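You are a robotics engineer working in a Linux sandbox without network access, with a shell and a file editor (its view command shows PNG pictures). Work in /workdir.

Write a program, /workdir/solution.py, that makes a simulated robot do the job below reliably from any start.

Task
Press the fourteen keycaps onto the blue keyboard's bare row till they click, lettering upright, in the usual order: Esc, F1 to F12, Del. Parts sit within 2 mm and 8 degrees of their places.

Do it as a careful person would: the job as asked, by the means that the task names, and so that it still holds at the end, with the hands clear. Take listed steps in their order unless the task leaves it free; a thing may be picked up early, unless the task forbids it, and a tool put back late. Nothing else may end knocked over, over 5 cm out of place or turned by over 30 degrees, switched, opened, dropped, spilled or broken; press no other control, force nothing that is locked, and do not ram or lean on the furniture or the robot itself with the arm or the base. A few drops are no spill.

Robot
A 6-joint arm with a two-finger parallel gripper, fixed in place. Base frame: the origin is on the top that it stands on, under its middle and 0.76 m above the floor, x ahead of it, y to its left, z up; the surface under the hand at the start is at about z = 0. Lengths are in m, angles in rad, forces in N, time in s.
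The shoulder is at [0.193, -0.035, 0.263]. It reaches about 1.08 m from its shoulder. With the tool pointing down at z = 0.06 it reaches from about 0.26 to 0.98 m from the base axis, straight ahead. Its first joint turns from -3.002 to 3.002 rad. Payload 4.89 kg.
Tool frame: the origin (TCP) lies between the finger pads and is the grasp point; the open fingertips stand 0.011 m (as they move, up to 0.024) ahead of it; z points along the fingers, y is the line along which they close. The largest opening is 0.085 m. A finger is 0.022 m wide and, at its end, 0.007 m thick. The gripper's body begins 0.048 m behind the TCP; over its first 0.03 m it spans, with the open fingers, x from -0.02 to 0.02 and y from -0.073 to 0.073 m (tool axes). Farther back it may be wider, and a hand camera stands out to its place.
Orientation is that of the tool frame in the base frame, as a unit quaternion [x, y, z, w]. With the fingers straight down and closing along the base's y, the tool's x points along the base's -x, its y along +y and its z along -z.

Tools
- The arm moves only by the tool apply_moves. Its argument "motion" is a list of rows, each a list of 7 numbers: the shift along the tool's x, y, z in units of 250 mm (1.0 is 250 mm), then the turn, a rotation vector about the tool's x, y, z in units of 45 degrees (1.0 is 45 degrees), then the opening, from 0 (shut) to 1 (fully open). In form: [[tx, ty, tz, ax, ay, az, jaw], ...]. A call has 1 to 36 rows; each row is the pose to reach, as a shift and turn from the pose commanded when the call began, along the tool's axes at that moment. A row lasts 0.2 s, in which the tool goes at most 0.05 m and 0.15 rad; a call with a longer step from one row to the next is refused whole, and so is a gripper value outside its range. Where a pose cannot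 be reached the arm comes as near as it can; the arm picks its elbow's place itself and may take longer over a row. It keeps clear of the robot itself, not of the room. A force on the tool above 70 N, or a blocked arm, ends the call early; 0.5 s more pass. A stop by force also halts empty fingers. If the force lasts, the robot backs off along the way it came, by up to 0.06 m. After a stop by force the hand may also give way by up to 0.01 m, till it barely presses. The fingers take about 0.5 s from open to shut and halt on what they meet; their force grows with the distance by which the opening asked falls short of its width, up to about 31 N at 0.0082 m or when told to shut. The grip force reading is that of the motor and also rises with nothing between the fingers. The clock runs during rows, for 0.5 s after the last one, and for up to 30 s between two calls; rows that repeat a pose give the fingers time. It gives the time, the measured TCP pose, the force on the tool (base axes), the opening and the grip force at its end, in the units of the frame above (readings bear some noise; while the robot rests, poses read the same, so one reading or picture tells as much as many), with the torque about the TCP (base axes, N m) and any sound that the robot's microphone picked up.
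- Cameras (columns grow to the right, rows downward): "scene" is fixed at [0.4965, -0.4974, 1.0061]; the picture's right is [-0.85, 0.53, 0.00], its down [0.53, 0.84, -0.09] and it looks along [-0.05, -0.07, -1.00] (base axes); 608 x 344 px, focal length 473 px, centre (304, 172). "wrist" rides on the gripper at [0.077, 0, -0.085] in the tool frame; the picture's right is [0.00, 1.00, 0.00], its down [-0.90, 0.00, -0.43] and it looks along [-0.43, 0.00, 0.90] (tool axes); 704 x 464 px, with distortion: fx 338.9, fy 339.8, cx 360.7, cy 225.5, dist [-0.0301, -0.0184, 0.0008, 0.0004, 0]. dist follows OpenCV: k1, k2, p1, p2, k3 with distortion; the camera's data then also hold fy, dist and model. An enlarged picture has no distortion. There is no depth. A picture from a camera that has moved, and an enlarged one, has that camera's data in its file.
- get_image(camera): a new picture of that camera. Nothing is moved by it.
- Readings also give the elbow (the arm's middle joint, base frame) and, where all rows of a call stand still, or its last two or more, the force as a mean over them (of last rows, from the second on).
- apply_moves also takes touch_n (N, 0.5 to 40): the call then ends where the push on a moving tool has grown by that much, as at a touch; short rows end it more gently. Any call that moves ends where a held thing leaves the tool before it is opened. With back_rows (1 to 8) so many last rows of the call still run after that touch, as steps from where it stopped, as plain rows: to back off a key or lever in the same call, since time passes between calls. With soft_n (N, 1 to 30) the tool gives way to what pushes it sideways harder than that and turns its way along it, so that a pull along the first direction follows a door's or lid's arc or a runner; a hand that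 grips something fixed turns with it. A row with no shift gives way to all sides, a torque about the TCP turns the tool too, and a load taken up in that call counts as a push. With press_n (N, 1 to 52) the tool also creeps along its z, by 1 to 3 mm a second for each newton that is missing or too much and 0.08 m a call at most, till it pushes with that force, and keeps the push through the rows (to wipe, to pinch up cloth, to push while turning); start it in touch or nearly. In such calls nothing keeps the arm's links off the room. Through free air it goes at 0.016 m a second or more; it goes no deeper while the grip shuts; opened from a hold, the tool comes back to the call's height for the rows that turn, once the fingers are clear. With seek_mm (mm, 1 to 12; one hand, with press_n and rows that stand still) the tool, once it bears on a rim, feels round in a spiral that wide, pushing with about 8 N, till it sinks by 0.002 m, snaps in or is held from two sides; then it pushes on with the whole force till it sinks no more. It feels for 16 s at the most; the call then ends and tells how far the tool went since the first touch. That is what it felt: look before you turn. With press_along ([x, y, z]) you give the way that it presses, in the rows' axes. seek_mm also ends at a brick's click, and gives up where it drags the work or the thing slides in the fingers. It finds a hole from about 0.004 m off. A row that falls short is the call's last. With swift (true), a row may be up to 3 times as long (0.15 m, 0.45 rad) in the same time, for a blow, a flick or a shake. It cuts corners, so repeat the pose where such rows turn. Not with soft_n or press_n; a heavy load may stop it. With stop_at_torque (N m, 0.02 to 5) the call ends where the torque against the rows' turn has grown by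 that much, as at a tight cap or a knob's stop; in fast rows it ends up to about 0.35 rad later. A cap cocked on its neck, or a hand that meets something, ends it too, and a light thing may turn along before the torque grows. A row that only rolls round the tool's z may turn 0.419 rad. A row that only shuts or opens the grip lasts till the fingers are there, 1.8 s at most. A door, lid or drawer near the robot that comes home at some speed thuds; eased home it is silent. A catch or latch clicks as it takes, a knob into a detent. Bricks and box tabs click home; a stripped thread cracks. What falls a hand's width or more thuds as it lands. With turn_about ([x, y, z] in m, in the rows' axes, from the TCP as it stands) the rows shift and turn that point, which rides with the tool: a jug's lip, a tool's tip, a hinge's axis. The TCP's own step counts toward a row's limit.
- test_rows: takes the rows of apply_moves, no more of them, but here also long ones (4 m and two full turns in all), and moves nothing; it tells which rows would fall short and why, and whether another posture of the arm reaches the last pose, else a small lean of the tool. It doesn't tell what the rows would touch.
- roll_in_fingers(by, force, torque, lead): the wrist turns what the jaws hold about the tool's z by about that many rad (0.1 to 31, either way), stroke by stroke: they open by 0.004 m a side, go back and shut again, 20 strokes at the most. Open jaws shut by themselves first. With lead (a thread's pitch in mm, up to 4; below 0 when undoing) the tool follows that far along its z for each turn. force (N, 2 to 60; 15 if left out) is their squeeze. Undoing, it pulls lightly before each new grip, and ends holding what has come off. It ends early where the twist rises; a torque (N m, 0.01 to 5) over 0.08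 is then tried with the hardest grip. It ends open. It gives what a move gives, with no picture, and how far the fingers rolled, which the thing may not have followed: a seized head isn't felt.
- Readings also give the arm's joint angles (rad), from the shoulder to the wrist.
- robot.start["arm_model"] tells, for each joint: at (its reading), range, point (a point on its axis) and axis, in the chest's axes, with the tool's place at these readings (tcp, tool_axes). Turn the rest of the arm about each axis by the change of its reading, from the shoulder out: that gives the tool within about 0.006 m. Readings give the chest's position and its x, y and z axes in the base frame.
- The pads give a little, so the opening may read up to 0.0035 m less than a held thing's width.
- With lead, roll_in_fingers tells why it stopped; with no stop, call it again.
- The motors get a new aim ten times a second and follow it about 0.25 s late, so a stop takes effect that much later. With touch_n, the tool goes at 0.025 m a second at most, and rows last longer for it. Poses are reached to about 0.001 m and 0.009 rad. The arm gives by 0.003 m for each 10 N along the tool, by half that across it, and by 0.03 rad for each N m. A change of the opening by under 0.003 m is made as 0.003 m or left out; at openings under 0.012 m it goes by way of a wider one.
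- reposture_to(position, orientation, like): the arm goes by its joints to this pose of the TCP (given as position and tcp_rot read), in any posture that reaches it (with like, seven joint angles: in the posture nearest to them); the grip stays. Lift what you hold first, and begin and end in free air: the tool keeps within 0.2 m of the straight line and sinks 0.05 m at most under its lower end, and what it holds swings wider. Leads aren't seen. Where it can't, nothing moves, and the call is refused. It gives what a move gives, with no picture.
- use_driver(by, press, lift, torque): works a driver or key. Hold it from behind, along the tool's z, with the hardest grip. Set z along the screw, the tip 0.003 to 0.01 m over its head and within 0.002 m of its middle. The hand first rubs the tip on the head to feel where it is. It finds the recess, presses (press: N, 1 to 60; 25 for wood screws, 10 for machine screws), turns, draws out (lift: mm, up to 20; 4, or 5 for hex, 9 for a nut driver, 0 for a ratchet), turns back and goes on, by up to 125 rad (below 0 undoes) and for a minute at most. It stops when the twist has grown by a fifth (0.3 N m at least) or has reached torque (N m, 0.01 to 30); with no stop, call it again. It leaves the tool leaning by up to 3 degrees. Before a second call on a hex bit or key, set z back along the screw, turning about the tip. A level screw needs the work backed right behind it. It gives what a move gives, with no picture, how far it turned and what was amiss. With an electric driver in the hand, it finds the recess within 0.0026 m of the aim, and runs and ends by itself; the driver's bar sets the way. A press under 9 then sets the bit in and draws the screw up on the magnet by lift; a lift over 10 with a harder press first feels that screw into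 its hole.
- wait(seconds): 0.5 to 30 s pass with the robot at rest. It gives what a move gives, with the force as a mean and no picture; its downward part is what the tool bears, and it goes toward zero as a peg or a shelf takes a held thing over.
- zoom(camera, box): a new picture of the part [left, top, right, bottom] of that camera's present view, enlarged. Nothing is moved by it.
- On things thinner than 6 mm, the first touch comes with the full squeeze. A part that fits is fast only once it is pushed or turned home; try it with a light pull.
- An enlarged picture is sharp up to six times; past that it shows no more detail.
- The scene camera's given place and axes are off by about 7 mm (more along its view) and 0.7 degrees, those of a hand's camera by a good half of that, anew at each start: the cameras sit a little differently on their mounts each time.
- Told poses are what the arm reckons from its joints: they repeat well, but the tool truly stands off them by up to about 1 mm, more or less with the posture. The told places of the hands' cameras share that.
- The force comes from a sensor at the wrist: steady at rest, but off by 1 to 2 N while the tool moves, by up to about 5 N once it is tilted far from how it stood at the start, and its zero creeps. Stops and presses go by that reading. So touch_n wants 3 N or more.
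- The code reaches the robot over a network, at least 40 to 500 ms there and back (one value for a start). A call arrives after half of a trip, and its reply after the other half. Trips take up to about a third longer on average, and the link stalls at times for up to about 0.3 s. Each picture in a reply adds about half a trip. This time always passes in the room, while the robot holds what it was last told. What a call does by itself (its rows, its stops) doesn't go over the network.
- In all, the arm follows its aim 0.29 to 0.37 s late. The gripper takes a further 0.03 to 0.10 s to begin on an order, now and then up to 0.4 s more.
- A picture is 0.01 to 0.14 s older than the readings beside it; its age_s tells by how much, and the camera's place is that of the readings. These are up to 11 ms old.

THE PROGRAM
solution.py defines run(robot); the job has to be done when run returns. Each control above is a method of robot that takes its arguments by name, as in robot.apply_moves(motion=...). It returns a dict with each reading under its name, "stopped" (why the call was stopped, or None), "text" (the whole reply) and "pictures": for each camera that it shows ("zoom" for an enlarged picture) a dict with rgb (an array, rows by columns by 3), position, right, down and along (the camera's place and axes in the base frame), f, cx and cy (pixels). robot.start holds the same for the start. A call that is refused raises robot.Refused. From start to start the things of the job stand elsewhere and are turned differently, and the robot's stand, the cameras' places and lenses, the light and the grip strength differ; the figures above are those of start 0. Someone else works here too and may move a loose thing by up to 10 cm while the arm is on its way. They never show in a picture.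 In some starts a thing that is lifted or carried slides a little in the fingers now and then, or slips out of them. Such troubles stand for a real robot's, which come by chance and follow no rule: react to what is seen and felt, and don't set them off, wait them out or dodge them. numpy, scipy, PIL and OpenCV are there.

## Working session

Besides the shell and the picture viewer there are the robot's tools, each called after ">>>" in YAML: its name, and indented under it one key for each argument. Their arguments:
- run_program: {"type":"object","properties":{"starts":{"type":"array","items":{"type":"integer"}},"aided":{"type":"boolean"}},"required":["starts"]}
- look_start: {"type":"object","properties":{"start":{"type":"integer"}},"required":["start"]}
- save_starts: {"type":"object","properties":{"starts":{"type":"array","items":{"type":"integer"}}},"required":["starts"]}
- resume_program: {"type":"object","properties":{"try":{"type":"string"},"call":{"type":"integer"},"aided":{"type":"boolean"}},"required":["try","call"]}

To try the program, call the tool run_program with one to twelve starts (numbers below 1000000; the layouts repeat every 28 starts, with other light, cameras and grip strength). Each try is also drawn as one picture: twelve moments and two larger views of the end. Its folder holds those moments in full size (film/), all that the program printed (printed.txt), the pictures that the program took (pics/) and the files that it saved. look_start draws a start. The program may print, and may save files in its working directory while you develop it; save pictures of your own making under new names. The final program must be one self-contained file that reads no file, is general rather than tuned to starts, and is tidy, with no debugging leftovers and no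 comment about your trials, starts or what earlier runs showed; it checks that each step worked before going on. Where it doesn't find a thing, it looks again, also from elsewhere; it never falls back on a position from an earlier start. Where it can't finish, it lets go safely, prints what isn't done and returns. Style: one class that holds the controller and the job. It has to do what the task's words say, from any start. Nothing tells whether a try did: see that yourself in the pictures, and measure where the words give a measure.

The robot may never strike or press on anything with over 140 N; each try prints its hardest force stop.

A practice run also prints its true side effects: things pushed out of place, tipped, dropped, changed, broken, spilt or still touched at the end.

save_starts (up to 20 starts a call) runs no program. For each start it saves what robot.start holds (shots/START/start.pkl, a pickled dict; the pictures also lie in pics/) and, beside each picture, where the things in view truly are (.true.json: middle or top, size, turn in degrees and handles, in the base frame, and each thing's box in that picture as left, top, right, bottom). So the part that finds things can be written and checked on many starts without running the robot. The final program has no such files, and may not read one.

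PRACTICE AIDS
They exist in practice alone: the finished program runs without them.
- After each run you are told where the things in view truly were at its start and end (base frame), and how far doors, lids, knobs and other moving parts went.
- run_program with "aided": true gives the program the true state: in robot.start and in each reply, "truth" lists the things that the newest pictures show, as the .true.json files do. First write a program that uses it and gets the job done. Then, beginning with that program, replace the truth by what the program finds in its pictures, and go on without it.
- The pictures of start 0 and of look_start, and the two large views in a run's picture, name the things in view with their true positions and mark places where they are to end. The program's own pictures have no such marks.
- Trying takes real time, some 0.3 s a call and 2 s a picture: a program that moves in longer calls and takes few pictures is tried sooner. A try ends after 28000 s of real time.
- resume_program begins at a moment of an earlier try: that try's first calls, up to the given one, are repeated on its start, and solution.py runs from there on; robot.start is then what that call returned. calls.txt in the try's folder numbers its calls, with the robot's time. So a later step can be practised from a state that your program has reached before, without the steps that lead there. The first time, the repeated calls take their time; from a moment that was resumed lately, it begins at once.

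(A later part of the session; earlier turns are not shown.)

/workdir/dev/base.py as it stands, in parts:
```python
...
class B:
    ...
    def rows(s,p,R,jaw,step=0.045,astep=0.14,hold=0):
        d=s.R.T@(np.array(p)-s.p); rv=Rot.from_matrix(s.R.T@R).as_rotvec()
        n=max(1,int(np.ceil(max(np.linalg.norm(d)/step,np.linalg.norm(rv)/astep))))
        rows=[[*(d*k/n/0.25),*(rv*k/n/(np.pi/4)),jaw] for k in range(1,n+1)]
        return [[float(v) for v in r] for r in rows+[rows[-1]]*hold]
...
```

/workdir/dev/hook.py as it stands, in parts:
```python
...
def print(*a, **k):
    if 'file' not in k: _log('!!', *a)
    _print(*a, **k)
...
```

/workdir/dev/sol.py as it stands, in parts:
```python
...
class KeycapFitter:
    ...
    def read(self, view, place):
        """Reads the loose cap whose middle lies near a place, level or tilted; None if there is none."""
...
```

View /workdir/runs/016_start22/film.png

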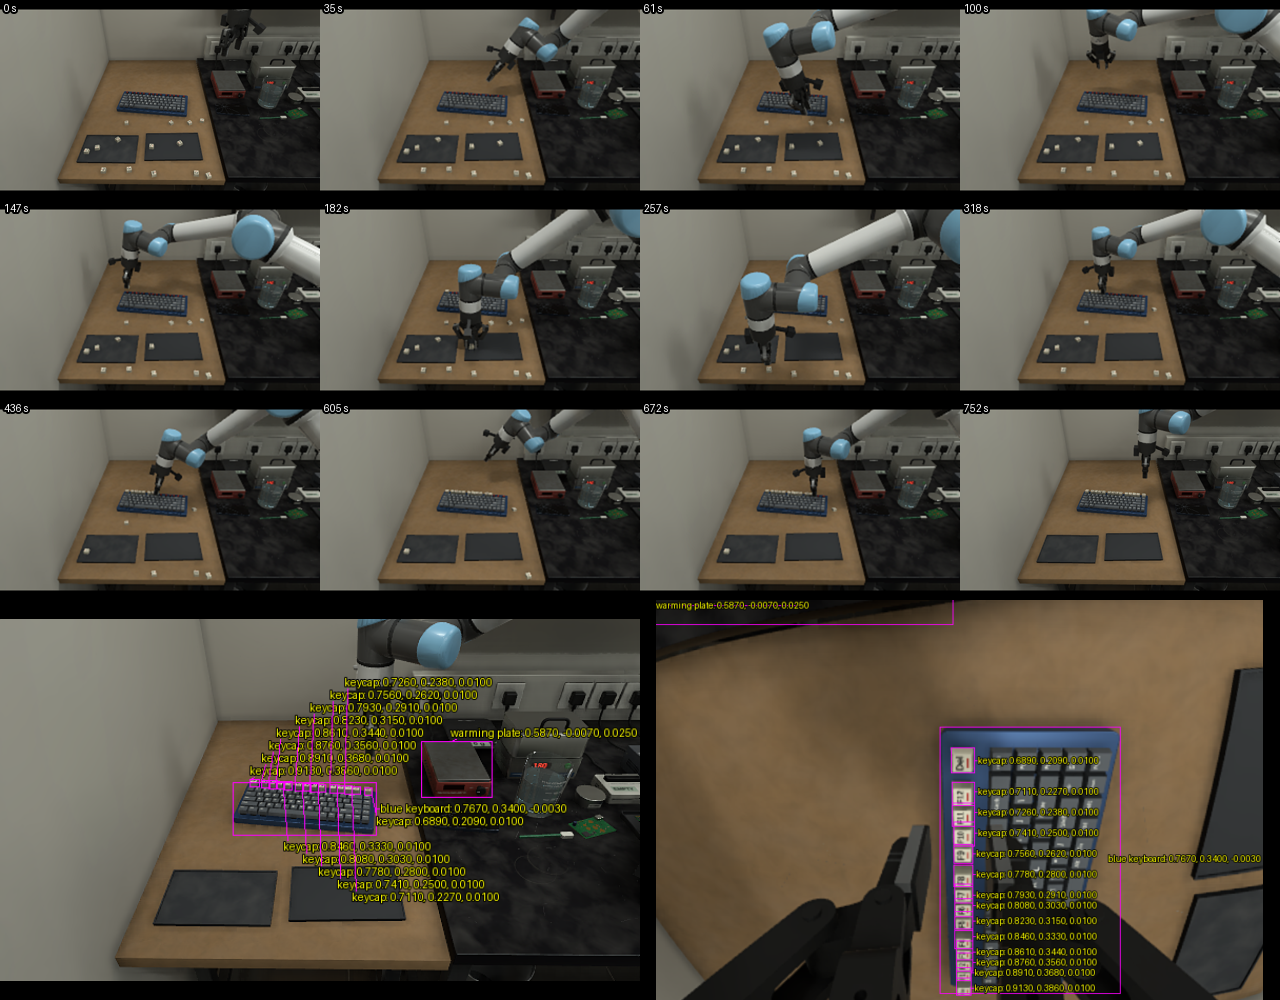

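```bash
cd /workdir; grep -v '^#' runs/016_start22/log.txt | cut -c1-190 | tail -n +22 | head -70; sed -n '/grip Esc/,/sits Esc/p' runs/016_start22/log.txt | grep '^#' | cut -c1-200
```

```text
  grip Esc lean 10 open 27 direct [0.] room 0.8 q [ 0.6   0.75  1.85  2.72  1.7  -2.34]
  read [511.47 437.22 -11.21] Esc 0.998 [510.79 436.58 -17.04] [  0.    -0.   168.26] ERR [-0.21  0.58 -1.04] [-0.   -0.    0.26] tilt 0
  grip Esc lean 10 open 27 direct [0.] room 0.7 q [ 0.6   0.75  1.86  2.72  1.7  -2.34]
  held Esc 0.996 vs plan [ 0.52 -0.03  0.  ] [-0.03 -0.7   0.01] tip 4.0 ERR [-0.44  0.59 -0.9 ] [ 0.1  -0.66  0.36] tilt 0
  held Esc 0.994 vs plan [ 0.77  0.05 -0.6 ] [-0.06 -0.91 -0.02] tip 4.5 ERR [ 0.    0.51 -1.5 ] [-0.01 -0.25  0.19] tilt 1
  seat Esc [-0.14 -0.78  0.  ] [ 0.  0. -0.]
  pressed True [-0.58 -0.57 -1.58]
  sits Esc True 0.997 [ 0.26 -0.59 -0.92] [-0.   -0.   -0.22]
  grip F1 lean 20 open 27 direct [0.] room 0.5 q [0.5  0.93 1.4  2.24 1.23 1.32]
  read [576.8  527.22 -11.62] F1 0.999 [576.57 526.41 -16.99] [ -0.    -0.   -47.69] ERR [ 0.57  0.41 -0.99] [ 0.   -0.    0.31] tilt 0
  grip F1 lean 5 open 27 direct [0.] room 0.7 q [0.58 0.92 1.4  2.31 1.48 1.41]
  read [576.57 526.41 -11.19] F1 0.999 [576.87 526.33 -17.44] [ -0.    -0.   -47.79] ERR [ 0.87  0.33 -1.44] [-0.   -0.    0.21] tilt 0
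  grip F1 lean 20 open 27 direct [0.] room 0.5 q [0.5  0.93 1.4  2.24 1.23 1.32]
  read [576.87 526.33 -11.64] F1 0.999 [576.67 526.44 -17.  ] [ -0.     0.   -47.73] ERR [ 0.67  0.44 -1.  ] [-0.    0.    0.27] tilt 0
  grip F1 lean 5 open 27 direct [0.] room 0.7 q [0.58 0.92 1.4  2.31 1.48 1.42]
  read [576.67 526.44 -11.2 ] F1 0.999 [576.61 526.47 -17.24] [ -0.    -0.   -47.82] ERR [ 0.61  0.47 -1.24] [-0.   -0.    0.18] tilt 0
  grip F1 lean 10 open 27 direct [0.] room 0.5 q [0.55 0.92 1.4  2.29 1.4  1.39]
  held F1 0.998 vs plan [-0.75  0.34  1.05] [0.02 0.69 0.3 ] tip 3.0 ERR [ 0.27  0.84 -0.56] [-0.1   0.56  0.33] tilt 0
  held F1 0.995 vs plan [-0.59 -0.34  0.33] [-0.04  0.12  0.31] tip 3.7 ERR [-0.36  0.46 -1.69] [ 0.01 -0.44 -0.1 ] tilt 0
  seat F1 [-0.13 -0.72  0.  ] [ 0.  0. -0.]
  pressed True [-0.31  0.12 -0.66]
  sits F1 True 0.999 [ 0.3  -0.56 -0.77] [-0.  -0.  -0.3]
  grip F2 lean 0 open 27 direct [0.] room 5.8 q [0.39 0.81 1.64 2.45 1.57 2.09]
  read [616.08 376.32 -13.17] F2 0.998 [616.87 375.16 -20.33] [ 0.  -0.  82.7] ERR [-0.13  1.16 -0.33] [-0.  -0.  -0.3] tilt 0
  grip F2 lean 0 open 27 direct [0.] room 4.4 q [0.39 0.82 1.64 2.46 1.57 2.09]
  held F2 0.969 vs plan [ 1.27 -0.47  0.26] [-0.07 -0.77 -0.12] tip 3.7 ERR [0.55 1.9  0.66] [ 0.09 -0.76 -0.41] tilt 0
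  held F2 0.997 vs plan [ 0.48 -0.26 -0.13] [-0.09 -0.41 -0.12] tip 4.1 ERR [0.02 0.49 0.17] [0.06 0.39 0.05] tilt 1
  seat F2 [ 0.41 -0.38  0.  ] [ 0.  0. -0.]
  pressed True [-0.56  0.04  0.59]
  sits F2 True 0.999 [-0.03 -0.82 -0.34] [ 0.    0.   -0.07]
  grip F3 lean 0 open 27 direct [0.] room 5.0 q [ 0.75  1.09  1.05  2.14  1.57 -0.19]
  read [558.52 649.34 -13.94] F3 0.998 [557.74 649.92 -21.53] [ 0.   -0.   53.91] ERR [-0.26  0.92 -1.53] [ 0.   -0.   -0.09] tilt 0
  grip F3 lean 0 open 27 direct [0.] room 3.2 q [ 0.75  1.09  1.05  2.14  1.57 -0.19]
  held F3 0.997 vs plan [ 0.51  0.2  -0.37] [-0.02 -0.14 -0.21] tip 4.4 ERR [ 0.24  0.93 -1.07] [-0.02 -0.14 -0.47] tilt 0
  held F3 0.996 vs plan [ 0.09 -0.13 -0.41] [-0.   -0.5  -0.17] tip 4.4 ERR [-0.03  0.58 -1.31] [-0.18 -0.31  0.26] tilt 0
  seat F3 [-0.14 -0.62  0.  ] [ 0.  0. -0.]
  pressed True [-0.63 -0.24 -0.79]
  sits F3 True 0.998 [ 0.41 -0.09 -0.82] [-0.   -0.   -0.15]
  grip F4 lean 0 open 27 direct [0.] room 4.6 q [0.27 0.64 2.05 2.69 1.57 2.97]
  read [530.62 270.11 -14.36] F4 0.998 [530.25 268.51 -22.23] [  -0.     -0.   -154.61] ERR [-0.75  0.51 -2.23] [ 0.   -0.    0.39] tilt 0
  grip F4 lean 0 open 27 direct [0.] room 2.5 q [0.27 0.65 2.05 2.7  1.57 2.97]
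  held F4 0.993 vs plan [0.22 0.17 0.09] [-0.06 -0.72 -0.19] tip 3.8 ERR [-1.08 -0.06 -2.51] [-0.08 -0.84  0.21] tilt 0
  held F4 0.996 vs plan [ 0.45 -0.25  0.24] [-0.1  -0.92 -0.08] tip 3.7 ERR [-1.16 -0.2  -1.97] [ 0.06 -0.13 -0.16] tilt 1
  seat F4 [-0.03 -0.43  0.  ] [ 0.  0. -0.]
  pressed True [-1.34 -0.62 -1.65]
  sits F4 True 0.998 [ 0.76 -0.29 -1.6 ] [ 0.   -0.   -0.12]
  grip F5 lean 0 open 27 direct [0.] room -0.8 q [0.6  1.24 0.71 1.96 1.57 2.13]
  read [698.36 599.8  -12.73] F5 0.999 [696.87 597.72 -17.34] [ -0.    -0.   -87.87] ERR [-0.13 -0.28 -1.34] [-0.   -0.    0.13] tilt 0
  grip F5 lean 15 open 27 direct [0.] room 0.5 q [0.53 1.15 0.97 2.24 1.34 2.08]
  read [696.87 597.72 -11.54] F5 0.999 [696.97 598.05 -17.14] [ -0.    -0.   -87.83] ERR [-0.03  0.05 -1.14] [-0.   -0.    0.17] tilt 0
  grip F5 lean 5 open 27 direct [0.] room 0.6 q [0.58 1.2  0.82 2.06 1.5  2.11]
  held F5 0.997 vs plan [-0.45  0.31  0.33] [ 0.05  0.29 -0.17] tip 3.7 ERR [-0.24  1.48 -0.6 ] [-0.18  0.48  0.03] tilt 0
  held F5 0.998 vs plan [-0.63  0.03 -0.01] [ 0.07  0.15 -0.12] tip 4.0 ERR [ 0.36  0.7  -0.25] [-0.13 -0.18  0.1 ] tilt 0
  seat F5 [-0.35 -0.4   0.  ] [ 0.  0. -0.]
  pressed True [ 0.19  0.06 -0.13]
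  sits F5 True 0.999 [ 0.06 -0.11 -0.72] [-0.   -0.    0.06]
  grip F6 lean 10 open 27 direct [0.] room 5.5 q [0.71 1.35 0.49 1.83 1.4  1.49]
  read [618.21 714.66 -13.48] F6 0.998 [617.53 715.42 -21.08] [ -0.    0.  135.2] ERR [-0.47  0.42 -1.08] [0.  0.  0.2] tilt 0
  grip F6 lean 10 open 27 direct [0.] room 3.7 q [0.71 1.36 0.49 1.83 1.4  1.49]
  held F6 0.996 vs plan [ 1.11 -0.16  0.16] [ 0.03 -0.42  1.19] tip 3.9 ERR [-0.07  0.66 -1.14] [-0.22 -0.32  0.32] tilt 0
  held F6 0.998 vs plan [ 0.1  -0.38 -0.32] [0.13 0.16 1.31] tip 4.3 ERR [ 0.1   1.02 -0.63] [0.23 0.58 0.04] tilt 1
  seat F6 [-0.02 -0.46  0.  ] [ 0.  0. -0.]
  pressed True [ 0.3   0.59 -1.  ]
  sits F6 True 0.998 [-0.43 -0.31 -0.95] [ 0.    0.   -0.89]
  grip F7 lean -15 open 27 direct [0.] room -1.2 q [ 0.64  1.33  0.62  2.2   1.5  -0.28]
  read [719.44 680.53 -13.25] F7 0.996 [718.86 680.08 -18.73] [   0.01    0.   -126.6 ] ERR [-0.14  2.08 -2.73] [ 0.    0.01 -0.6 ] tilt 0
  grip F7 lean -15 open 27 direct [0.] room -0.9 q [ 0.64  1.33  0.63  2.2   1.5  -0.28]
  held F7 0.981 vs plan [-1.87  0.12  0.19] [ 0.09  1.15 -0.99] tip 3.9 ERR [ 1.58  3.43 -2.53] [ 0.26  1.12 -0.67] tilt 0
  held F7 0.989 vs plan [-1.63 -0.57  0.24] [ 0.11  0.87 -0.9 ] tip 3.8 ERR [ 1.93  2.33 -2.03] [-0.08 -0.27  0.23] tilt 1
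  seat F7 [-0.57 -0.52  0.  ] [ 0.  0. -0.]
#69 t122 fit/pick/travel 20 [510.6 437.3  62. ] F [-0.4, 0.7, -0.2] w 0.0272 0.1  
#70 t123 fit/pick/travel 1 [510.8 437.1  61.9] F [-0.14, 0.41, -0.2] w 0.0272 0.2  
#71 get_image fit/pick/picture
#72 zoom pick/read/close_up
#73 t128 fit/pick/feel_down 9 [510.4 436.6  11.7] F [-0.3, 0.7, 0.1] w 0.0272 0.0  
#74 t129 fit/pick/set_opening 3 [510.5 436.6  11.8] F [-0.53, 0.66, 0.42] w 0.0164 36.7  
#75 t131 fit/pick/rise 5 [510.2 436.7  61.4] F [-0.2, 0.2, -1.7] w 0.0164 36.8  
#76 get_image fit/pick/picture
#77 zoom pick/measure_held/close_up
#78 t137 fit/insert/travel 20 [648.3 417.8  60.9] F [-1.0, 0.2, -0.2] w 0.0164 37.3  
#79 t142 fit/insert/travel 20 [786.  398.1  60.8] F [-1.1, 0.6, -0.5] w 0.0164 36.8  
#80 t147 fit/insert/travel 19 [908.6 381.3  60.4] F [-0.7, 0.0, -0.2] w 0.0164 37.1  
#81 get_image fit/insert/picture
#82 zoom insert/measure_held/close_up
#83 t151 insert/press/feel_down 10 [912.1 386.1  33.2] F [-1.3, -0.1, 0.0] w 0.0164 36.6  stopped in row 10: the force on the tool changed by as much as was asked; the commanded pose now lies on the r
#84 t153 fit/insert/press 2 [912.2 386.   33.1] F [-4.6, -2.2, 1.7] w 0.0164 37.1  
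#85 t154 fit/insert/press 2 [912.2 385.9  33. ] F [-3.5, -0.7, 4.9] w 0.0164 36.8  
#86 t155 fit/insert/press 2 [912.2 385.9  33. ] F [-3.8, -0.9, 6.6] w 0.0164 36.7  
#87 t156 fit/insert/press 2 [912.2 385.9  32.9] F [-5.2, -1.4, 9.9] w 0.0164 36.8  
#88 t158 fit/insert/press 2 [912.  385.9  32.8] F [-2.0, -0.6, 10.5] w 0.0164 36.9  
#89 t159 fit/insert/press 2 [912.  385.9  31.8] F [-4.1, 0.2, 12.8] w 0.0164 37.1 snap 
#90 t160 fit/insert/press 2 [912.2 386.   31.9] F [-3.7, -1.7, 0.4] w 0.0164 37.1  
#91 t162 fit/insert/set_opening 3 [912.8 386.5  32. ] F [-0.91, -0.18, -0.24] w 0.0244 0.2  
#92 t164 fit/insert/rise 4 [913.9 386.7  62.1] F [-0.6, 0.2, -0.8] w 0.0244 0.1  
#93 get_image _run_code/fit/picture
#94 zoom fit/sits_right/close_up
```

```bash
cd /workdir; cat > dev/rep.py <<'E'
import sys,glob,re
# condensed report of run logs: only irregular things
for d in sorted(sum([glob.glob(f'/workdir/runs/{int(a):03d}_*') if a.isdigit() else glob.glob('/workdir/runs/'+a) for a in sys.argv[1:]],[])):
    try: L=open(d+'/log.txt').read().split('\n')
    except FileNotFoundError: print(d,'no log'); continue
    print('==',d.split('/')[-1]); n=0; leans=[]; peak=[]; g=None; last=''; fz=0; rows=[]; pz=[]
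    nums=lambda s:[float(x) for x in re.findall(r'-?\d+\.?\d*',s)]
    for l in L:
        if l.startswith('#'):
            n=l.split()[0]
            if 'press' in l and ' F [' in l: fz=max(fz,nums(l.split(' F ')[1])[2])
            if 'stopped' in l and 'feel_down' not in l: print(' ',l[:200])
            elif 'stopped' in l and 'pick/feel_down' in l: print(' ',l[:120])
        elif l.startswith('!!'): print(' ',n,l[:150])
        elif l.startswith('  row'): rows.append(l)
        elif l.startswith('  survey'): print(' ',n,rows[-1][:150] if rows else ''); print(' ',l[:210]); rows=[]
        elif l.startswith('  grip'): g=l
        elif l.startswith('  held'):
            p=l.split(); v=nums(l.split('vs plan')[1])
            if float(p[2])<.95 or max(map(abs,v[:3]))>2.5 or max(map(abs,v[3:6]))>5: print(' ',n,l[:170])
            if g: leans.append(g.split()[3]+('*' if 'inf' in g else '')+('s' if g.split()[5]!='27' else '')); g=None
        elif l.startswith('  seat'):
            if 'None' in l or max(map(abs,nums(l.split('[')[1])[:2]))>1.8: print(' ',n,l)
        elif l.startswith('  pressed'):
            peak.append(round(fz)); fz=0; pz.append(nums(l)[-1])
            if 'False' in l: print(' ',n,l)
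        elif l.startswith('  sits'):
            p=l.split(); v=nums(l.split('[',1)[1])
            if p[2]!='True' or float(p[3])<.97 or max(map(abs,v[:3]))>2.5: print(' ',n,l)
    print('  leans',' '.join(leans),'| push',peak,'| z',min(pz,default=0),max(pz,default=0))
E
python3 dev/rep.py 16
```

```text
== 016_start22
  #68   row [14, 14, 14, 12, 11] mount [ 4.81 -0.11  2.62] [-0.64 -0.28  0.36] level -20.7 ERR [-1.11  1.04 -0.72] [0.   0.   0.05]
    survey [0, 1, 2, 3, 4, 5, 6, 7, 8, 9, 10, 12, 13] strays 2 tones [-0.01  0.6  98.16] bounds [ -769.15   110.85 -1099.69  -526.54] [ -727.39   152.61 -1060.31  -517.19]
  #434   held F12 0.994 vs plan [-3.67  0.29 -0.6 ] [ 0.02  0.11 -8.05] tip 4.6 ERR [-0.22  1.07 -0.67] [ 0.11  0.34 -0.57] tilt 1
  #438   held F12 0.997 vs plan [-4.83  0.12 -1.87] [ 0.03  0.46 -7.79] tip 5.9 ERR [-0.53  1.03 -0.94] [-0.02  0.49  0.28] tilt 1
  #472 !! All fourteen caps clicked into place.
  #472 !! calls 472 time 752.2 cpu 26
  leans 10 10 0 0 0 5 10 -15 0 5 0 -5 30s 0 | push [13, 14, 22, 20, 22, 16, 22, 21, 24, 27, 23, 14, 21, 13] | z -2.1 0.59
```

>>> run_program:
  starts: [3,12,4,25]
  aided: true

```text
start 3: the program ran to its end; ended at 611 s after 418 calls; force stops 0; side effects: none; picture: runs/017_start3/film.png
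truly, at the start (base frame, m): blue keyboard middle [0.438, -0.8, -0.003], turned 145.0 degrees; keycap middle [0.54, -0.372, -0.014], turned -163.0 degrees; keycap middle [0.476, -0.62, -0.014], turned 111.0 degrees; keycap middle [0.524, -0.484, -0.01], turned 87.0 degrees; keycap middle [0.638, -0.691, -0.01], turned 169.0 degrees; keycap middle [0.684, -0.656, -0.01], turned 102.0 degrees; keycap middle [0.325, -0.553, -0.014], turned 5.0 degrees; keycap middle [0.359, -0.577, -0.014], turned 176.0 degrees; keycap middle [0.656, -0.622, -0.01], turned 151.0 degrees; keycap middle [0.5, -0.349, -0.014], turned 152.0 degrees; keycap middle [0.792, -0.636, -0.014], turned -179.0 degrees; keycap middle [0.556, -0.719, -0.014], turned 88.0 degrees; keycap middle [0.457, -0.443, -0.01], turned -91.0 degrees; keycap middle [0.633, -0.485, -0.014], turned -126.0 degrees; keycap middle [0.578, -0.406, -0.014], turned -113.0 degrees; cracked phone middle [0.203, -0.469, 0.004], turned -141.0 degrees
truly, at the end (base frame, m): blue keyboard middle [0.438, -0.801, -0.003], turned 145.0 degrees; keycap middle [0.524, -0.927, 0.01], turned 145.0 degrees; keycap middle [0.501, -0.911, 0.01], turned 145.0 degrees; keycap middle [0.485, -0.9, 0.01], turned 145.0 degrees; keycap middle [0.47, -0.889, 0.01], turned 145.0 degrees; keycap middle [0.454, -0.878, 0.01], turned 146.0 degrees; keycap middle [0.431, -0.861, 0.01], turned 145.0 degrees; keycap middle [0.415, -0.851, 0.01], turned 145.0 degrees; keycap middle [0.399, -0.84, 0.01], turned 145.0 degrees; keycap middle [0.384, -0.829, 0.01], turned 145.0 degrees; keycap middle [0.36, -0.812, 0.01], turned 145.0 degrees; keycap middle [0.345, -0.802, 0.01], turned 145.0 degrees; keycap middle [0.329, -0.791, 0.01], turned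 145.0 degrees; keycap middle [0.313, -0.78, 0.01], turned 145.0 degrees; keycap middle [0.29, -0.763, 0.01], turned 145.0 degrees; warming plate middle [0.064, -0.587, 0.025], turned 135.0 degrees
All fourteen caps clicked into place.
calls 418 time 611.3 cpu 17

start 12: the program ran to its end; ended at 939 s after 553 calls; force stops 0; side effects: none; picture: runs/017_start12/film.png
truly, at the start (base frame, m): blue keyboard middle [0.873, -0.254, -0.003], turned 161.0 degrees; keycap middle [0.796, -0.004, -0.01], turned -74.0 degrees; keycap middle [1.051, -0.014, -0.01], turned -83.0 degrees; keycap middle [0.644, 0.073, -0.014], turned -149.0 degrees; keycap middle [1.09, 0.007, -0.01], turned 144.0 degrees; keycap middle [0.682, -0.041, -0.01], turned -52.0 degrees; keycap middle [0.731, 0.114, -0.014], turned -29.0 degrees; keycap middle [0.994, -0.041, -0.01], turned -32.0 degrees; keycap middle [1.034, 0.098, -0.014], turned 135.0 degrees; keycap middle [0.753, -0.015, -0.01], turned -27.0 degrees; keycap middle [0.882, 0.107, -0.014], turned -89.0 degrees; keycap middle [0.937, 0.111, -0.014], turned -90.0 degrees; keycap middle [0.727, -0.061, -0.01], turned 178.0 degrees; keycap middle [0.952, -0.038, -0.01], turned 67.0 degrees; keycap middle [0.725, 0.073, -0.014], turned -22.0 degrees; warming plate middle [0.46, -0.37, 0.025], turned 180.0 degrees
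truly, at the end (base frame, m): blue keyboard middle [0.873, -0.254, -0.003], turned 161.0 degrees; keycap middle [0.99, -0.351, 0.01], turned 161.0 degrees; keycap middle [0.963, -0.342, 0.01], turned 161.0 degrees; keycap middle [0.945, -0.336, 0.01], turned 160.0 degrees; keycap middle [0.927, -0.33, 0.01], turned 162.0 degrees; keycap middle [0.909, -0.324, 0.01], turned 161.0 degrees; keycap middle [0.882, -0.314, 0.01], turned 161.0 degrees; keycap middle [0.864, -0.308, 0.01], turned 161.0 degrees; keycap middle [0.846, -0.302, 0.01], turned 161.0 degrees; keycap middle [0.828, -0.296, 0.01], turned 161.0 degrees; keycap middle [0.801, -0.286, 0.01], turned 161.0 degrees; keycap middle [0.783, -0.28, 0.01], turned 161.0 degrees; keycap middle [0.765, -0.274, 0.01], turned 161.0 degrees; keycap middle [0.747, -0.268, 0.01], turned 161.0 degrees; keycap middle [0.72, -0.258, 0.01], turned 161.0 degrees; drying tray middle [0.753, -0.033, -0.016], turned 177.0 degrees
All fourteen caps clicked into place.
calls 553 time 938.7 cpu 19

start 4: the program ran to its end; ended at 748 s after 494 calls; force stops 1, the hardest at 78 N; side effects: none; picture: runs/017_start4/film.png
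truly, at the start (base frame, m): blue keyboard middle [0.347, -0.023, 0.017], turned 90.0 degrees; keycap middle [0.484, 0.024, 0.01], turned -156.0 degrees; keycap middle [0.532, 0.024, 0.01], turned 174.0 degrees; keycap middle [0.536, -0.078, 0.01], turned 7.0 degrees; keycap middle [0.607, -0.156, 0.006], turned 101.0 degrees; keycap middle [0.602, 0.164, 0.006], turned -105.0 degrees; keycap middle [0.414, 0.191, 0.006], turned 65.0 degrees; keycap middle [0.612, -0.261, 0.006], turned 57.0 degrees; keycap middle [0.248, -0.216, 0.006], turned 16.0 degrees; keycap middle [0.523, 0.07, 0.01], turned -37.0 degrees; keycap middle [0.635, 0.016, 0.006], turned 53.0 degrees; keycap middle [0.561, -0.303, 0.006], turned -37.0 degrees; keycap middle [0.62, -0.075, 0.006], turned -49.0 degrees; keycap middle [0.422, -0.215, 0.006], turned 154.0 degrees; keycap middle [0.479, -0.063, 0.01], turned -150.0 degrees; drying tray middle [0.508, -0.152, 0.004], turned 90.0 degrees
truly, at the end (base frame, m): blue keyboard middle [0.343, -0.014, 0.017], turned 89.0 degrees; keycap middle [0.286, -0.156, 0.03], turned 89.0 degrees; keycap middle [0.286, -0.127, 0.03], turned 89.0 degrees; keycap middle [0.287, -0.108, 0.03], turned 90.0 degrees; keycap middle [0.287, -0.089, 0.03], turned 90.0 degrees; keycap middle [0.287, -0.07, 0.03], turned 89.0 degrees; keycap middle [0.288, -0.042, 0.03], turned 89.0 degrees; keycap middle [0.288, -0.023, 0.03], turned 89.0 degrees; keycap middle [0.248, -0.216, 0.006], turned 16.0 degrees; keycap middle [0.474, 0.075, 0.01], turned 112.0 degrees; keycap middle [0.29, 0.044, 0.03], turned 90.0 degrees; keycap middle [0.29, 0.063, 0.03], turned 90.0 degrees; keycap middle [0.29, 0.082, 0.03], turned 89.0 degrees; keycap middle [0.291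, 0.101, 0.03], turned 90.0 degrees; keycap middle [0.291, 0.13, 0.03], turned 89.0 degrees; cracked phone middle [0.312, 0.325, 0.024], turned 174.0 degrees
F7: the arm does not get to its goal
F7: the arm does not get to its goal
F7: the arm does not get to its goal
F7: the arm does not get to its goal
F7: the arm does not get to its goal
F7: the arm does not get to its goal
F7: the arm does not get to its goal
F7: the arm does not get to its goal
F11: does not look right
Not fitted: F7, F8
calls 494 time 747.8 cpu 20

start 25: the program ran to its end; ended at 649 s after 435 calls; force stops 0; side effects: none; picture: runs/017_start25/film.png
truly, at the start (base frame, m): blue keyboard middle [0.898, -0.259, -0.003], turned 166.0 degrees; keycap middle [0.611, -0.056, -0.01], turned 5.0 degrees; keycap middle [0.746, 0.082, -0.014], turned -96.0 degrees; keycap middle [0.783, 0.067, -0.014], turned -159.0 degrees; keycap middle [0.74, 0.045, -0.014], turned 62.0 degrees; keycap middle [0.727, -0.04, -0.01], turned -98.0 degrees; keycap middle [0.699, 0.073, -0.014], turned 163.0 degrees; keycap middle [0.668, -0.017, -0.01], turned 53.0 degrees; keycap middle [0.832, 0.058, -0.014], turned 148.0 degrees; keycap middle [0.631, 0.065, -0.014], turned -53.0 degrees; keycap middle [0.634, -0.186, -0.014], turned -155.0 degrees; keycap middle [0.876, 0.06, -0.014], turned -25.0 degrees; keycap middle [0.553, -0.242, -0.014], turned 82.0 degrees; keycap middle [0.978, -0.001, -0.01], turned -46.0 degrees; keycap middle [0.923, 0.062, -0.014], turned 36.0 degrees; bath lid middle [0.19, -0.457, 0.134], turned to -0.0 degrees (shut 0.0, open 105.0)
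truly, at the end (base frame, m): blue keyboard middle [0.898, -0.259, -0.003], turned 166.0 degrees; keycap middle [1.024, -0.345, 0.01], turned 167.0 degrees; keycap middle [0.996, -0.338, 0.01], turned 167.0 degrees; keycap middle [0.978, -0.334, 0.01], turned 166.0 degrees; keycap middle [0.959, -0.329, 0.01], turned 166.0 degrees; keycap middle [0.941, -0.325, 0.01], turned 167.0 degrees; keycap middle [0.913, -0.318, 0.01], turned 166.0 degrees; keycap middle [0.894, -0.314, 0.01], turned 167.0 degrees; keycap middle [0.876, -0.309, 0.01], turned 167.0 degrees; keycap middle [0.857, -0.305, 0.01], turned 166.0 degrees; keycap middle [0.83, -0.298, 0.01], turned 167.0 degrees; keycap middle [0.811, -0.294, 0.01], turned 167.0 degrees; keycap middle [0.793, -0.289, 0.01], turned 166.0 degrees; keycap middle [0.774, -0.285, 0.01], turned 166.0 degrees; keycap middle [0.746, -0.278, 0.01], turned 167.0 degrees; drying tray middle [0.655, -0.045, -0.016], turned -178.0 degrees
truly, parts that move: bath lid turns from 0 (shut) to 105 (open) degrees: -0 at the start, -0 to -0 on the way, -0 at the end
All fourteen caps clicked into place.
calls 435 time 649.3 cpu 16
```

```bash
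cd /workdir; python3 dev/rep.py 17 | cut -c1-260
```

```text
== 017_start12
  #42   row [14, 14, 11, 10, 14] mount [-1.78 -0.7  -3.16] [-0.27 -0.57  0.38] level -20.8 ERR [ 0.45  1.19 -0.84] [ 0.    0.   -0.34]
    survey [0, 1, 2, 3, 4, 5, 6, 7, 8, 9, 10, 11, 12, 13] strays 2 tones [ -0.     0.59 122.5 ] bounds [ -723.79   156.21 -1145.98  -573.67] [ -718.12   161.88 -1132.02  -570.98]
  #55   held Esc 0.985 vs plan [-0.15 -0.11 -2.71] [ 0.07  1.09 -0.54] tip 6.7 ERR [-0.44 -0.64 -1.36] [-0.15  1.11 -0.59] tilt 2
  #140   pressed False [-0.56  0.4   4.59]
  #144   held F2 0.994 vs plan [-2.1   0.87 10.51] [-0.27 -0.3   0.56] tip -6.5 ERR [-0.89 -1.14 -1.61] [-0.1  -0.34 -0.32] tilt 3
  #173   pressed False [-1.19 -0.52 -7.24]
  #177   held F2 0.994 vs plan [-0.67  0.03  7.92] [ 0.16 -2.45 -0.52] tip -4.1 ERR [-0.91 -0.66 -0.6 ] [-0.32 -2.64 -0.42] tilt 4
  #240   pressed False [-1.41 -0.04 -7.42]
  #244   held F3 0.997 vs plan [-2.63  1.03  9.58] [-0.04  0.36 -0.4 ] tip -5.6 ERR [-1.09 -0.91 -1.55] [-0.22  0.32 -0.72] tilt 4
  #553 !! All fourteen caps clicked into place.
  #553 !! calls 553 time 938.7 cpu 19
  leans 25 25* 20 15 15 15 40s -10 5 0 -10 35 0 0 0 0 0 0 | push [16, 23, 37, 24, 22, 24, 23, 23, 22, 18, 21, 19, 25, 21, 22, 28, 13] | z -7.42 4.59
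== 017_start25
  #57   row [14, 14, 10, 13, 13] mount [-0.45 -3.39 -4.88] [0.04 0.22 0.44] level -18.8 ERR [-0.56  0.46  1.22] [0.   0.   0.24]
    survey [0, 1, 2, 3, 4, 5, 6, 7, 8, 9, 10, 11, 12, 13] strays 0 tones [-0.1   0.52 94.34] bounds [ -784.71    95.29 -1093.62  -522.79] [ -788.22    91.78 -1053.36  -502.03]
  #435 !! All fourteen caps clicked into place.
  #435 !! calls 435 time 649.3 cpu 16
  leans 35 25 20 -25 10 -5 0 0 0 0 0 0* 0 -10 0 | push [18, 16, 22, 22, 13, 20, 14, 31, 12, 20, 25, 17, 12, 27] | z -2.92 0.35
== 017_start3
  #52   row [14, 14, 14, 14, 13] mount [-1.89  0.28  7.67] [-0.1   0.09 -0.04] level -19.6 ERR [-0.3   1.52  0.35] [ 0.    0.   -0.14]
    survey [0, 1, 2, 3, 4, 5, 6, 7, 8, 9, 10, 11, 12, 13] strays 2 tones [ -0.     0.6  121.96] bounds [ -730.09   149.91 -1144.1   -575.58] [ -738.81   141.19 -1126.97  -569.98]
  #351   held F11 0.938 vs plan [-0.93  0.02  0.97] [0.06 0.05 0.41] tip 3.0 ERR [-0.32 -0.27  0.27] [-0.19  0.44  0.39] tilt 0
  #418 !! All fourteen caps clicked into place.
  #418 !! calls 418 time 611.3 cpu 17
  leans 0* 45 -30 30 25 -20 15 10 5 0 25 0 0 0 0 | push [18, 16, 22, 16, 17, 17, 13, 23, 13, 14, 15, 20, 25, 24] | z -2.21 1.38
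== 017_start4
  #45   row [14, 14, 14, 10, 14] mount [ 1.05 -1.87  1.8 ] [-0.02 -0.12 -0.29] level -0.3 ERR [-0.14  0.89 -0.27] [0.   0.   0.59]
    survey [0, 1, 2, 3, 4, 5, 6, 7, 8, 9, 10, 11, 12, 13] strays 0 tones [ -0.09   0.53 103.31] bounds [-228.7   651.3  -348.32  225.86] [-234.59  645.41 -350.83  217.45]
  #106   seat F2 [0.5  1.94 0.  ] [0. 0. 0.]
  #114   sits F2 True 0.998 [ 0.69  2.56 -0.61] [-0.   -0.    0.49]
  #125   seat F3 [1.86 1.83 0.  ] [0. 0. 0.]
  #183   held F6 0.972 vs plan [-1.27  0.25 -2.71] [ 0.07  2.43 -0.03] tip 6.8 ERR [ 0.07 -1.47 -2.54] [-0.01  2.45  0.73] tilt 0
  #210 !! F7: the arm does not get to its goal
  #215 !! F7: the arm does not get to its goal
  #220 !! F7: the arm does not get to its goal
  #225 !! F7: the arm does not get to its goal
  #230 !! F7: the arm does not get to its goal
  #235 !! F7: the arm does not get to its goal
  #240 !! F7: the arm does not get to its goal
  #245 !! F7: the arm does not get to its goal
  #370   sits F9 True 0.998 [ 4.47  0.17 -0.19] [ 0.    0.   -0.18]
  #378   held F10 0.997 vs plan [ 6.63 -0.28 -0.08] [-0.02 -0.05  0.6 ] tip 4.1 ERR [-0.49 -0.28 -0.8 ] [ 0.06 -0.23  0.28] tilt 0
  #383   held F10 0.997 vs plan [ 6.99 -0.77  0.32] [-0.03 -0.17  0.55] tip 3.7 ERR [ 0.41  0.23 -0.12] [0.05 0.04 0.95] tilt 0
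  #383   seat F10 None
  #388   held F10 0.997 vs plan [ 6.98 -0.35  0.06] [-0.05 -0.11  0.63] tip 4.0 ERR [ 0.92  0.54 -0.76] [-0.01  0.03  0.39] tilt 0
  #397   pressed False [-0.17 -0.01 -5.69]
  #401   held F10 0.994 vs plan [6.87 1.07 5.42] [-0.21 -2.19  1.4 ] tip -1.2 ERR [-0.65  1.07 -0.19] [ 0.04 -2.06  1.08] tilt 8
  #417   held F10 0.926 vs plan [-0.02  0.06 -0.21] [-0.07 -0.7  -0.48] tip 4.2 ERR [-0.44 -0.32 -0.55] [-0.17 -0.37  0.13] tilt 1
  #425   sits F10 True 0.998 [3.05 0.58 0.11] [-0.   -0.    0.53]
  #438   seat F11 [2.41 0.2  0.  ] [0. 0. 0.]
  #441 t664 fit/insert/press 2 [292.8  82.   55.2] F [0.2, 2.4, -4.7] w 0.0163 21.1  stopped in row 2: the force on the tool passed its limit at 78 N (the readings are from after the stop); the c
  #445   sits F11 False 0.998 [6.33 1.49 0.  ] [-0.  -0.  -0.2]
  #445 !! F11: does not look right
  #457   seat F12 None
  #494 !! Not fitted: F7, F8
  #494 !! calls 494 time 747.8 cpu 20
  leans 0 20 -10 -10 -15 20 25 55 30 35 35 35 35 35 35 35 35 35 50s 30 25 -20 10 | push [23, 8, 10, 5, 4, 12, 11, 3, 27, 14, 1, 11, 13] | z -5.69 0.68
```

View /workdir/runs/017_start4/film.png

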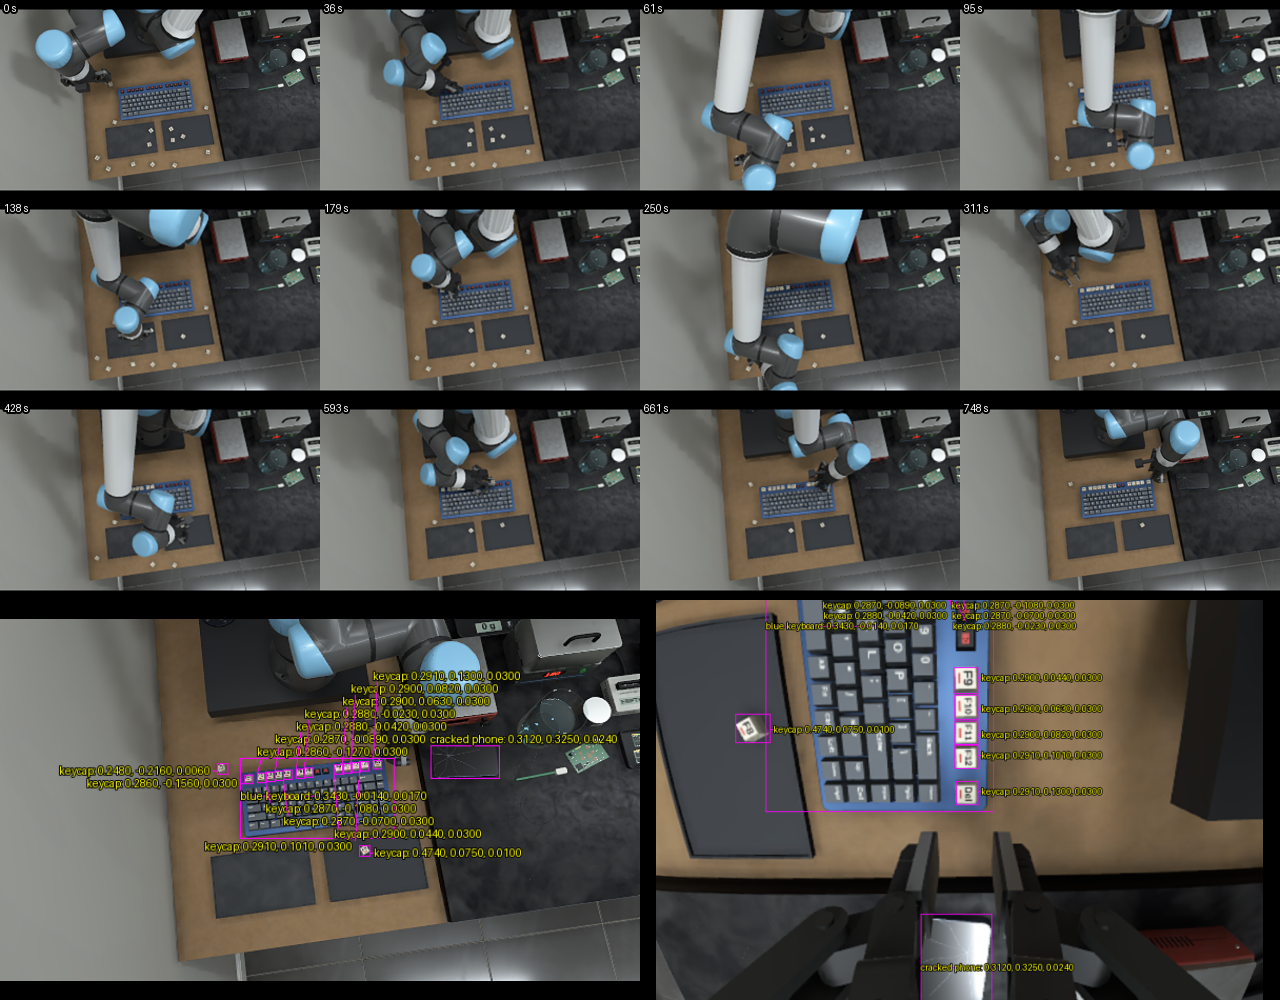

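```bash
cd /workdir; L=runs/017_start4/log.txt; p(){ awk -v a=$2 -v b=$3 '/^#/{n=substr($1,2)+0} n>=a&&n<=b' $1 | sed 's/fit\/insert\///; s/fit\/pick\///' | cut -c1-${4:-150}; echo; }; p $L 204 212 260; p $L 245 275 170 | grep -v 'get_image\|zoom'; p $L 106 114;  p $L 388 399; p $L 438 443
```

```text
#204 t303 set_opening 3 [292.2 -36.3  51.9] F [-0.11, 0.51, 0.18] w 0.0239 0.1  
#205 t305 rise 3 [291.8 -36.2  82. ] F [0.1, 0.4, -0.4] w 0.0239 0.0  
#206 get_image _run_code/fit/picture
#207 zoom fit/sits_right/close_up
  sits F6 True 0.998 [ 0.62  0.34 -0.41] [0.   0.   0.18]
  grip F7 lean 50 open 27 direct [0.] room 6.1 q [-2.08  0.48  2.75  2.53  1.01  0.56]
#208 t309 travel 15 [ 246.4 -193.3   78.3] F [0.4, 1.4, -0.1] w 0.0269 0.2  
#209 t310 travel 3 [ 246.4 -193.3   78.3] F [0.4, 1.6, -0.2] w 0.0269 0.1  
#210 t311 travel 3 [ 246.4 -193.2   78.3] F [0.5, 1.4, -0.2] w 0.0269 0.1  
!! F7: the arm does not get to its goal
#211 t312 fit/recover/set_opening 3 [ 246.4 -193.3   78.3] F [0.47, 1.5, -0.15] w 0.0269 0.0  
#212 t313 fit/recover/rise 2 [ 246.9 -192.9   83.2] F [0.2, 1.6, -0.5] w 0.0269 0.1  
  grip F7 lean 50 open 27 direct [0.] room 6.1 q [-2.08  0.48  2.75  2.53  1.01  0.56]

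#245 t347 travel 3 [ 246.5 -192.9   84.2] F [0.2, 1.5, -0.4] w 0.0269 0.1  
!! F7: the arm does not get to its goal
#246 t348 fit/recover/set_opening 3 [ 246.5 -192.9   84.2] F [0.32, 1.32, -0.43] w 0.0269 0.0  
#247 t349 fit/recover/rise 2 [ 246.5 -192.9   84.2] F [0.4, 1.3, -0.4] w 0.0269 0.0  
  grip F8 lean 35 open 27 direct [0.] room -0.2 q [ 0.07  0.75  2.45  3.69  1.95 -2.53]
#248 t354 travel 20 [ 340.9 -100.7   83.5] F [-0.2, 0.6, -0.1] w 0.0269 0.1  
#249 t359 travel 20 [435.7  -7.2  83.4] F [0.2, -0.6, 0.3] w 0.0269 0.1  
#250 t363 travel 17 [518.1  73.4  82.8] F [0.1, -0.3, 0.6] w 0.0269 0.0  
  read [522.3   70.28   8.38] F8 0.998 [523.    69.53   3.57] [  0.     0.   -36.86] ERR [-0.   -0.47 -0.43] [0.   0.   0.14] tilt 0
  grip F8 lean 35 open 27 direct [0.] room 0.8 q [ 0.06  0.75  2.45  3.68  1.95 -2.53]
#253 t367 feel_down 9 [518.6  73.3  33.5] F [0.2, -0.1, 0.8] w 0.0269 0.0  
#254 t369 set_opening 3 [518.5  73.3  33.6] F [0.1, -0.06, 1.17] w 0.0163 20.9  
#255 t371 rise 5 [518.3  73.3  84. ] F [0.2, -0.4, 0.3] w 0.0163 21.6  
  held F8 0.995 vs plan [ 0.11 -0.   -0.79] [ 0.01 -0.31  0.18] tip 4.8 ERR [ 0.27 -0.37  0.51] [ 0.14 -0.49  0.16] tilt 0
#258 t373 fit/set_down/travel 3 [471.   79.3  83.6] F [0.2, -0.3, 0.6] w 0.0163 20.4  
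#259 t376 set_down/let_down/feel_down 11 [471.2  79.3  33.7] F [0.0, -0.1, 1.5] w 0.0163 21.0  stopped in row 10: the force on the tool changed by as much as was asked; t
#260 t378 set_down/let_down/set_opening 3 [471.2  79.3  33.7] F [0.31, -0.03, 1.23] w 0.0269 0.1  
#261 t380 set_down/let_down/rise 5 [471.1  78.5  83.9] F [0.3, -0.1, 0.3] w 0.0269 0.1  
  grip F8 lean 40 open 27 direct [0.] room 1.3 q [ 0.18  0.79  2.51  3.75  2.13 -2.31]
#262 t381 travel 2 [469.8  80.8  82.7] F [0.2, 0.1, 0.7] w 0.0269 0.0  
  read [475.46  75.09   9.97] F8 0.998 [475.01  75.1    3.82] [  0.     0.   -45.14] ERR [ 0.01 -0.9  -0.18] [0.   0.   0.86] tilt 0
  grip F8 lean 35 open 27 direct [0.] room 1.1 q [ 0.14  0.72  2.52  3.64  2.05 -2.32]
#265 t385 feel_down 10 [470.9  79.1  32.2] F [0.3, 0.2, 1.1] w 0.0269 0.0  
#266 t387 set_opening 3 [470.9  79.1  32.2] F [0.21, 0.03, 1.3] w 0.0168 20.8  
#267 t388 rise 5 [470.8  79.1  82.2] F [0.5, 0.0, 0.5] w 0.0168 20.8  
  held F8 0.993 vs plan [-0.14 -0.08  0.17] [0.03 0.26 0.46] tip 3.8 ERR [-0.07 -0.09 -0.34] [0.17 0.13 0.22] tilt 0
#270 t390 fit/set_down/travel 2 [470.8  79.1  82.1] F [0.4, 0.1, 0.5] w 0.0168 20.9  
#271 t394 set_down/let_down/feel_down 11 [471.4  78.9  32.1] F [-0.3, 0.3, 1.1] w 0.0168 20.5  stopped in row 10: the force on the tool changed by as much as was asked; t
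#272 t396 set_down/let_down/set_opening 3 [471.5  78.9  32.1] F [0.02, 0.0, 0.68] w 0.0269 0.0  
#273 t397 set_down/let_down/rise 5 [471.   78.9  81.6] F [0.1, -0.1, 0.6] w 0.0269 0.1  
  grip F8 lean 35 open 27 direct [0.] room 0.7 q [ 0.14  0.72  2.52  3.63  2.05 -2.31]
#274 t398 travel 2 [471.1  78.9  82.9] F [0.3, 0.3, 0.7] w 0.0269 0.0  

#106 zoom insert/measure_held/close_up
  held F2 0.996 vs plan [-0.63  0.09  0.39] [-0.13 -0.5  -0.23] tip 3.6 ERR [-0.29  0.06 -0.92] [-0.14 -0.16  0.83] tilt 0
  seat F2 [0.5  1.94 0.  ] [0. 0. 0.]
#107 t157 insert/press/feel_down 10 [ 292.2 -118.4   53.8] F [0.3, 0.8, 0.6] w 0.0168 20.7  stopped in row 10: the force on the tool changed by as muc
#108 t158 press 2 [ 292.4 -118.6   54. ] F [-0.8, 2.7, 6.5] w 0.0168 21.5  
#109 t159 press 2 [ 291.6 -118.2   52.1] F [-1.2, 2.0, 10.1] w 0.0168 20.6 snap 
#110 t160 press 2 [ 291.6 -118.1   52.2] F [0.8, 0.1, 0.2] w 0.0168 21.3  
  pressed True [-0.7  -0.22 -0.75]
#111 t162 set_opening 3 [ 291.6 -118.1   52.2] F [0.22, 0.28, 0.28] w 0.0237 0.0  
#112 t164 rise 4 [ 291.5 -117.6   82. ] F [-0.2, 0.4, 0.1] w 0.0239 0.0  
#113 get_image _run_code/fit/picture
#114 zoom fit/sits_right/close_up
  sits F2 True 0.998 [ 0.69  2.56 -0.61] [-0.   -0.    0.49]
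  grip F3 lean -15 open 27 direct [0.] room 5.5 q [-0.59  0.65  1.86  2.32  1.39 -2.38]

#388 zoom insert/measure_held/close_up
  held F10 0.997 vs plan [ 6.98 -0.35  0.06] [-0.05 -0.11  0.63] tip 4.0 ERR [ 0.92  0.54 -0.76] [-0.01  0.03  0.39] tilt 0
  seat F10 [ 0.67 -0.87  0.  ] [0. 0. 0.]
#389 t583 insert/press/feel_down 11 [292.6  39.9  51.6] F [-0.1, 0.4, 0.7] w 0.0168 21.3  stopped in row 10: the force on the tool changed by as much 
#390 t584 press 2 [292.6  39.8  51.4] F [-0.2, 0.7, 4.6] w 0.0168 20.8  
#391 t585 press 2 [292.6  39.8  50.7] F [0.3, 0.8, 12.3] w 0.0168 19.9  
#392 t586 press 2 [292.5  39.9  49.8] F [0.4, 1.4, 14.7] w 0.0173 21.1  
#393 t587 press 2 [292.5  39.9  49.3] F [0.2, 1.3, 21.2] w 0.0173 20.6  
#394 t588 press 2 [292.7  39.8  49.1] F [0.1, 1.6, 27.3] w 0.0173 20.9  
#395 t590 press 2 [292.4  39.6  46.4] F [0.0, 1.7, 24.0] w 0.0179 20.9  
#396 t591 press 2 [292.6  39.9  44.7] F [0.4, 1.5, 21.2] w 0.0179 20.4  
#397 t592 press 2 [292.6  39.9  44.8] F [-0.1, 0.7, 1.7] w 0.0179 20.5  
  pressed False [-0.17 -0.01 -5.69]
#398 t593 rise 4 [292.5  40.4  74.8] F [-0.2, 0.6, -0.6] w 0.0179 21.5  
#399 t595 travel 2 [291.1  15.1  76.9] F [0.2, 1.0, -0.5] w 0.0179 20.8  

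#438 zoom insert/measure_held/close_up
  held F11 0.988 vs plan [-0.19  0.34 -1.34] [-0.11  1.5   0.76] tip 5.3 ERR [-0.33 -0.05  0.21] [-0.04  1.5   0.59] tilt 1
  seat F11 [2.41 0.2  0.  ] [0. 0. 0.]
#439 t661 insert/press/feel_down 10 [292.8  80.7  56.4] F [-0.1, -0.7, 0.6] w 0.0161 20.9  stopped in row 9: the force on the tool changed by as much 
#440 t662 press 2 [292.7  80.9  54.9] F [3.4, -2.1, -3.5] w 0.0161 20.9 snap 
#441 t664 press 2 [292.8  82.   55.2] F [0.2, 2.4, -4.7] w 0.0163 21.1  stopped in row 2: the force on the tool passed its limit at 78 N (the readings
  pressed True [-0.21  1.39  0.32]
#442 t667 set_opening 3 [291.9  82.7  55. ] F [-0.03, -0.29, 0.92] w 0.0237 0.0  
#443 t668 rise 3 [292.   81.9  84.1] F [-0.1, -0.4, 0.5] w 0.0237 0.1  
```

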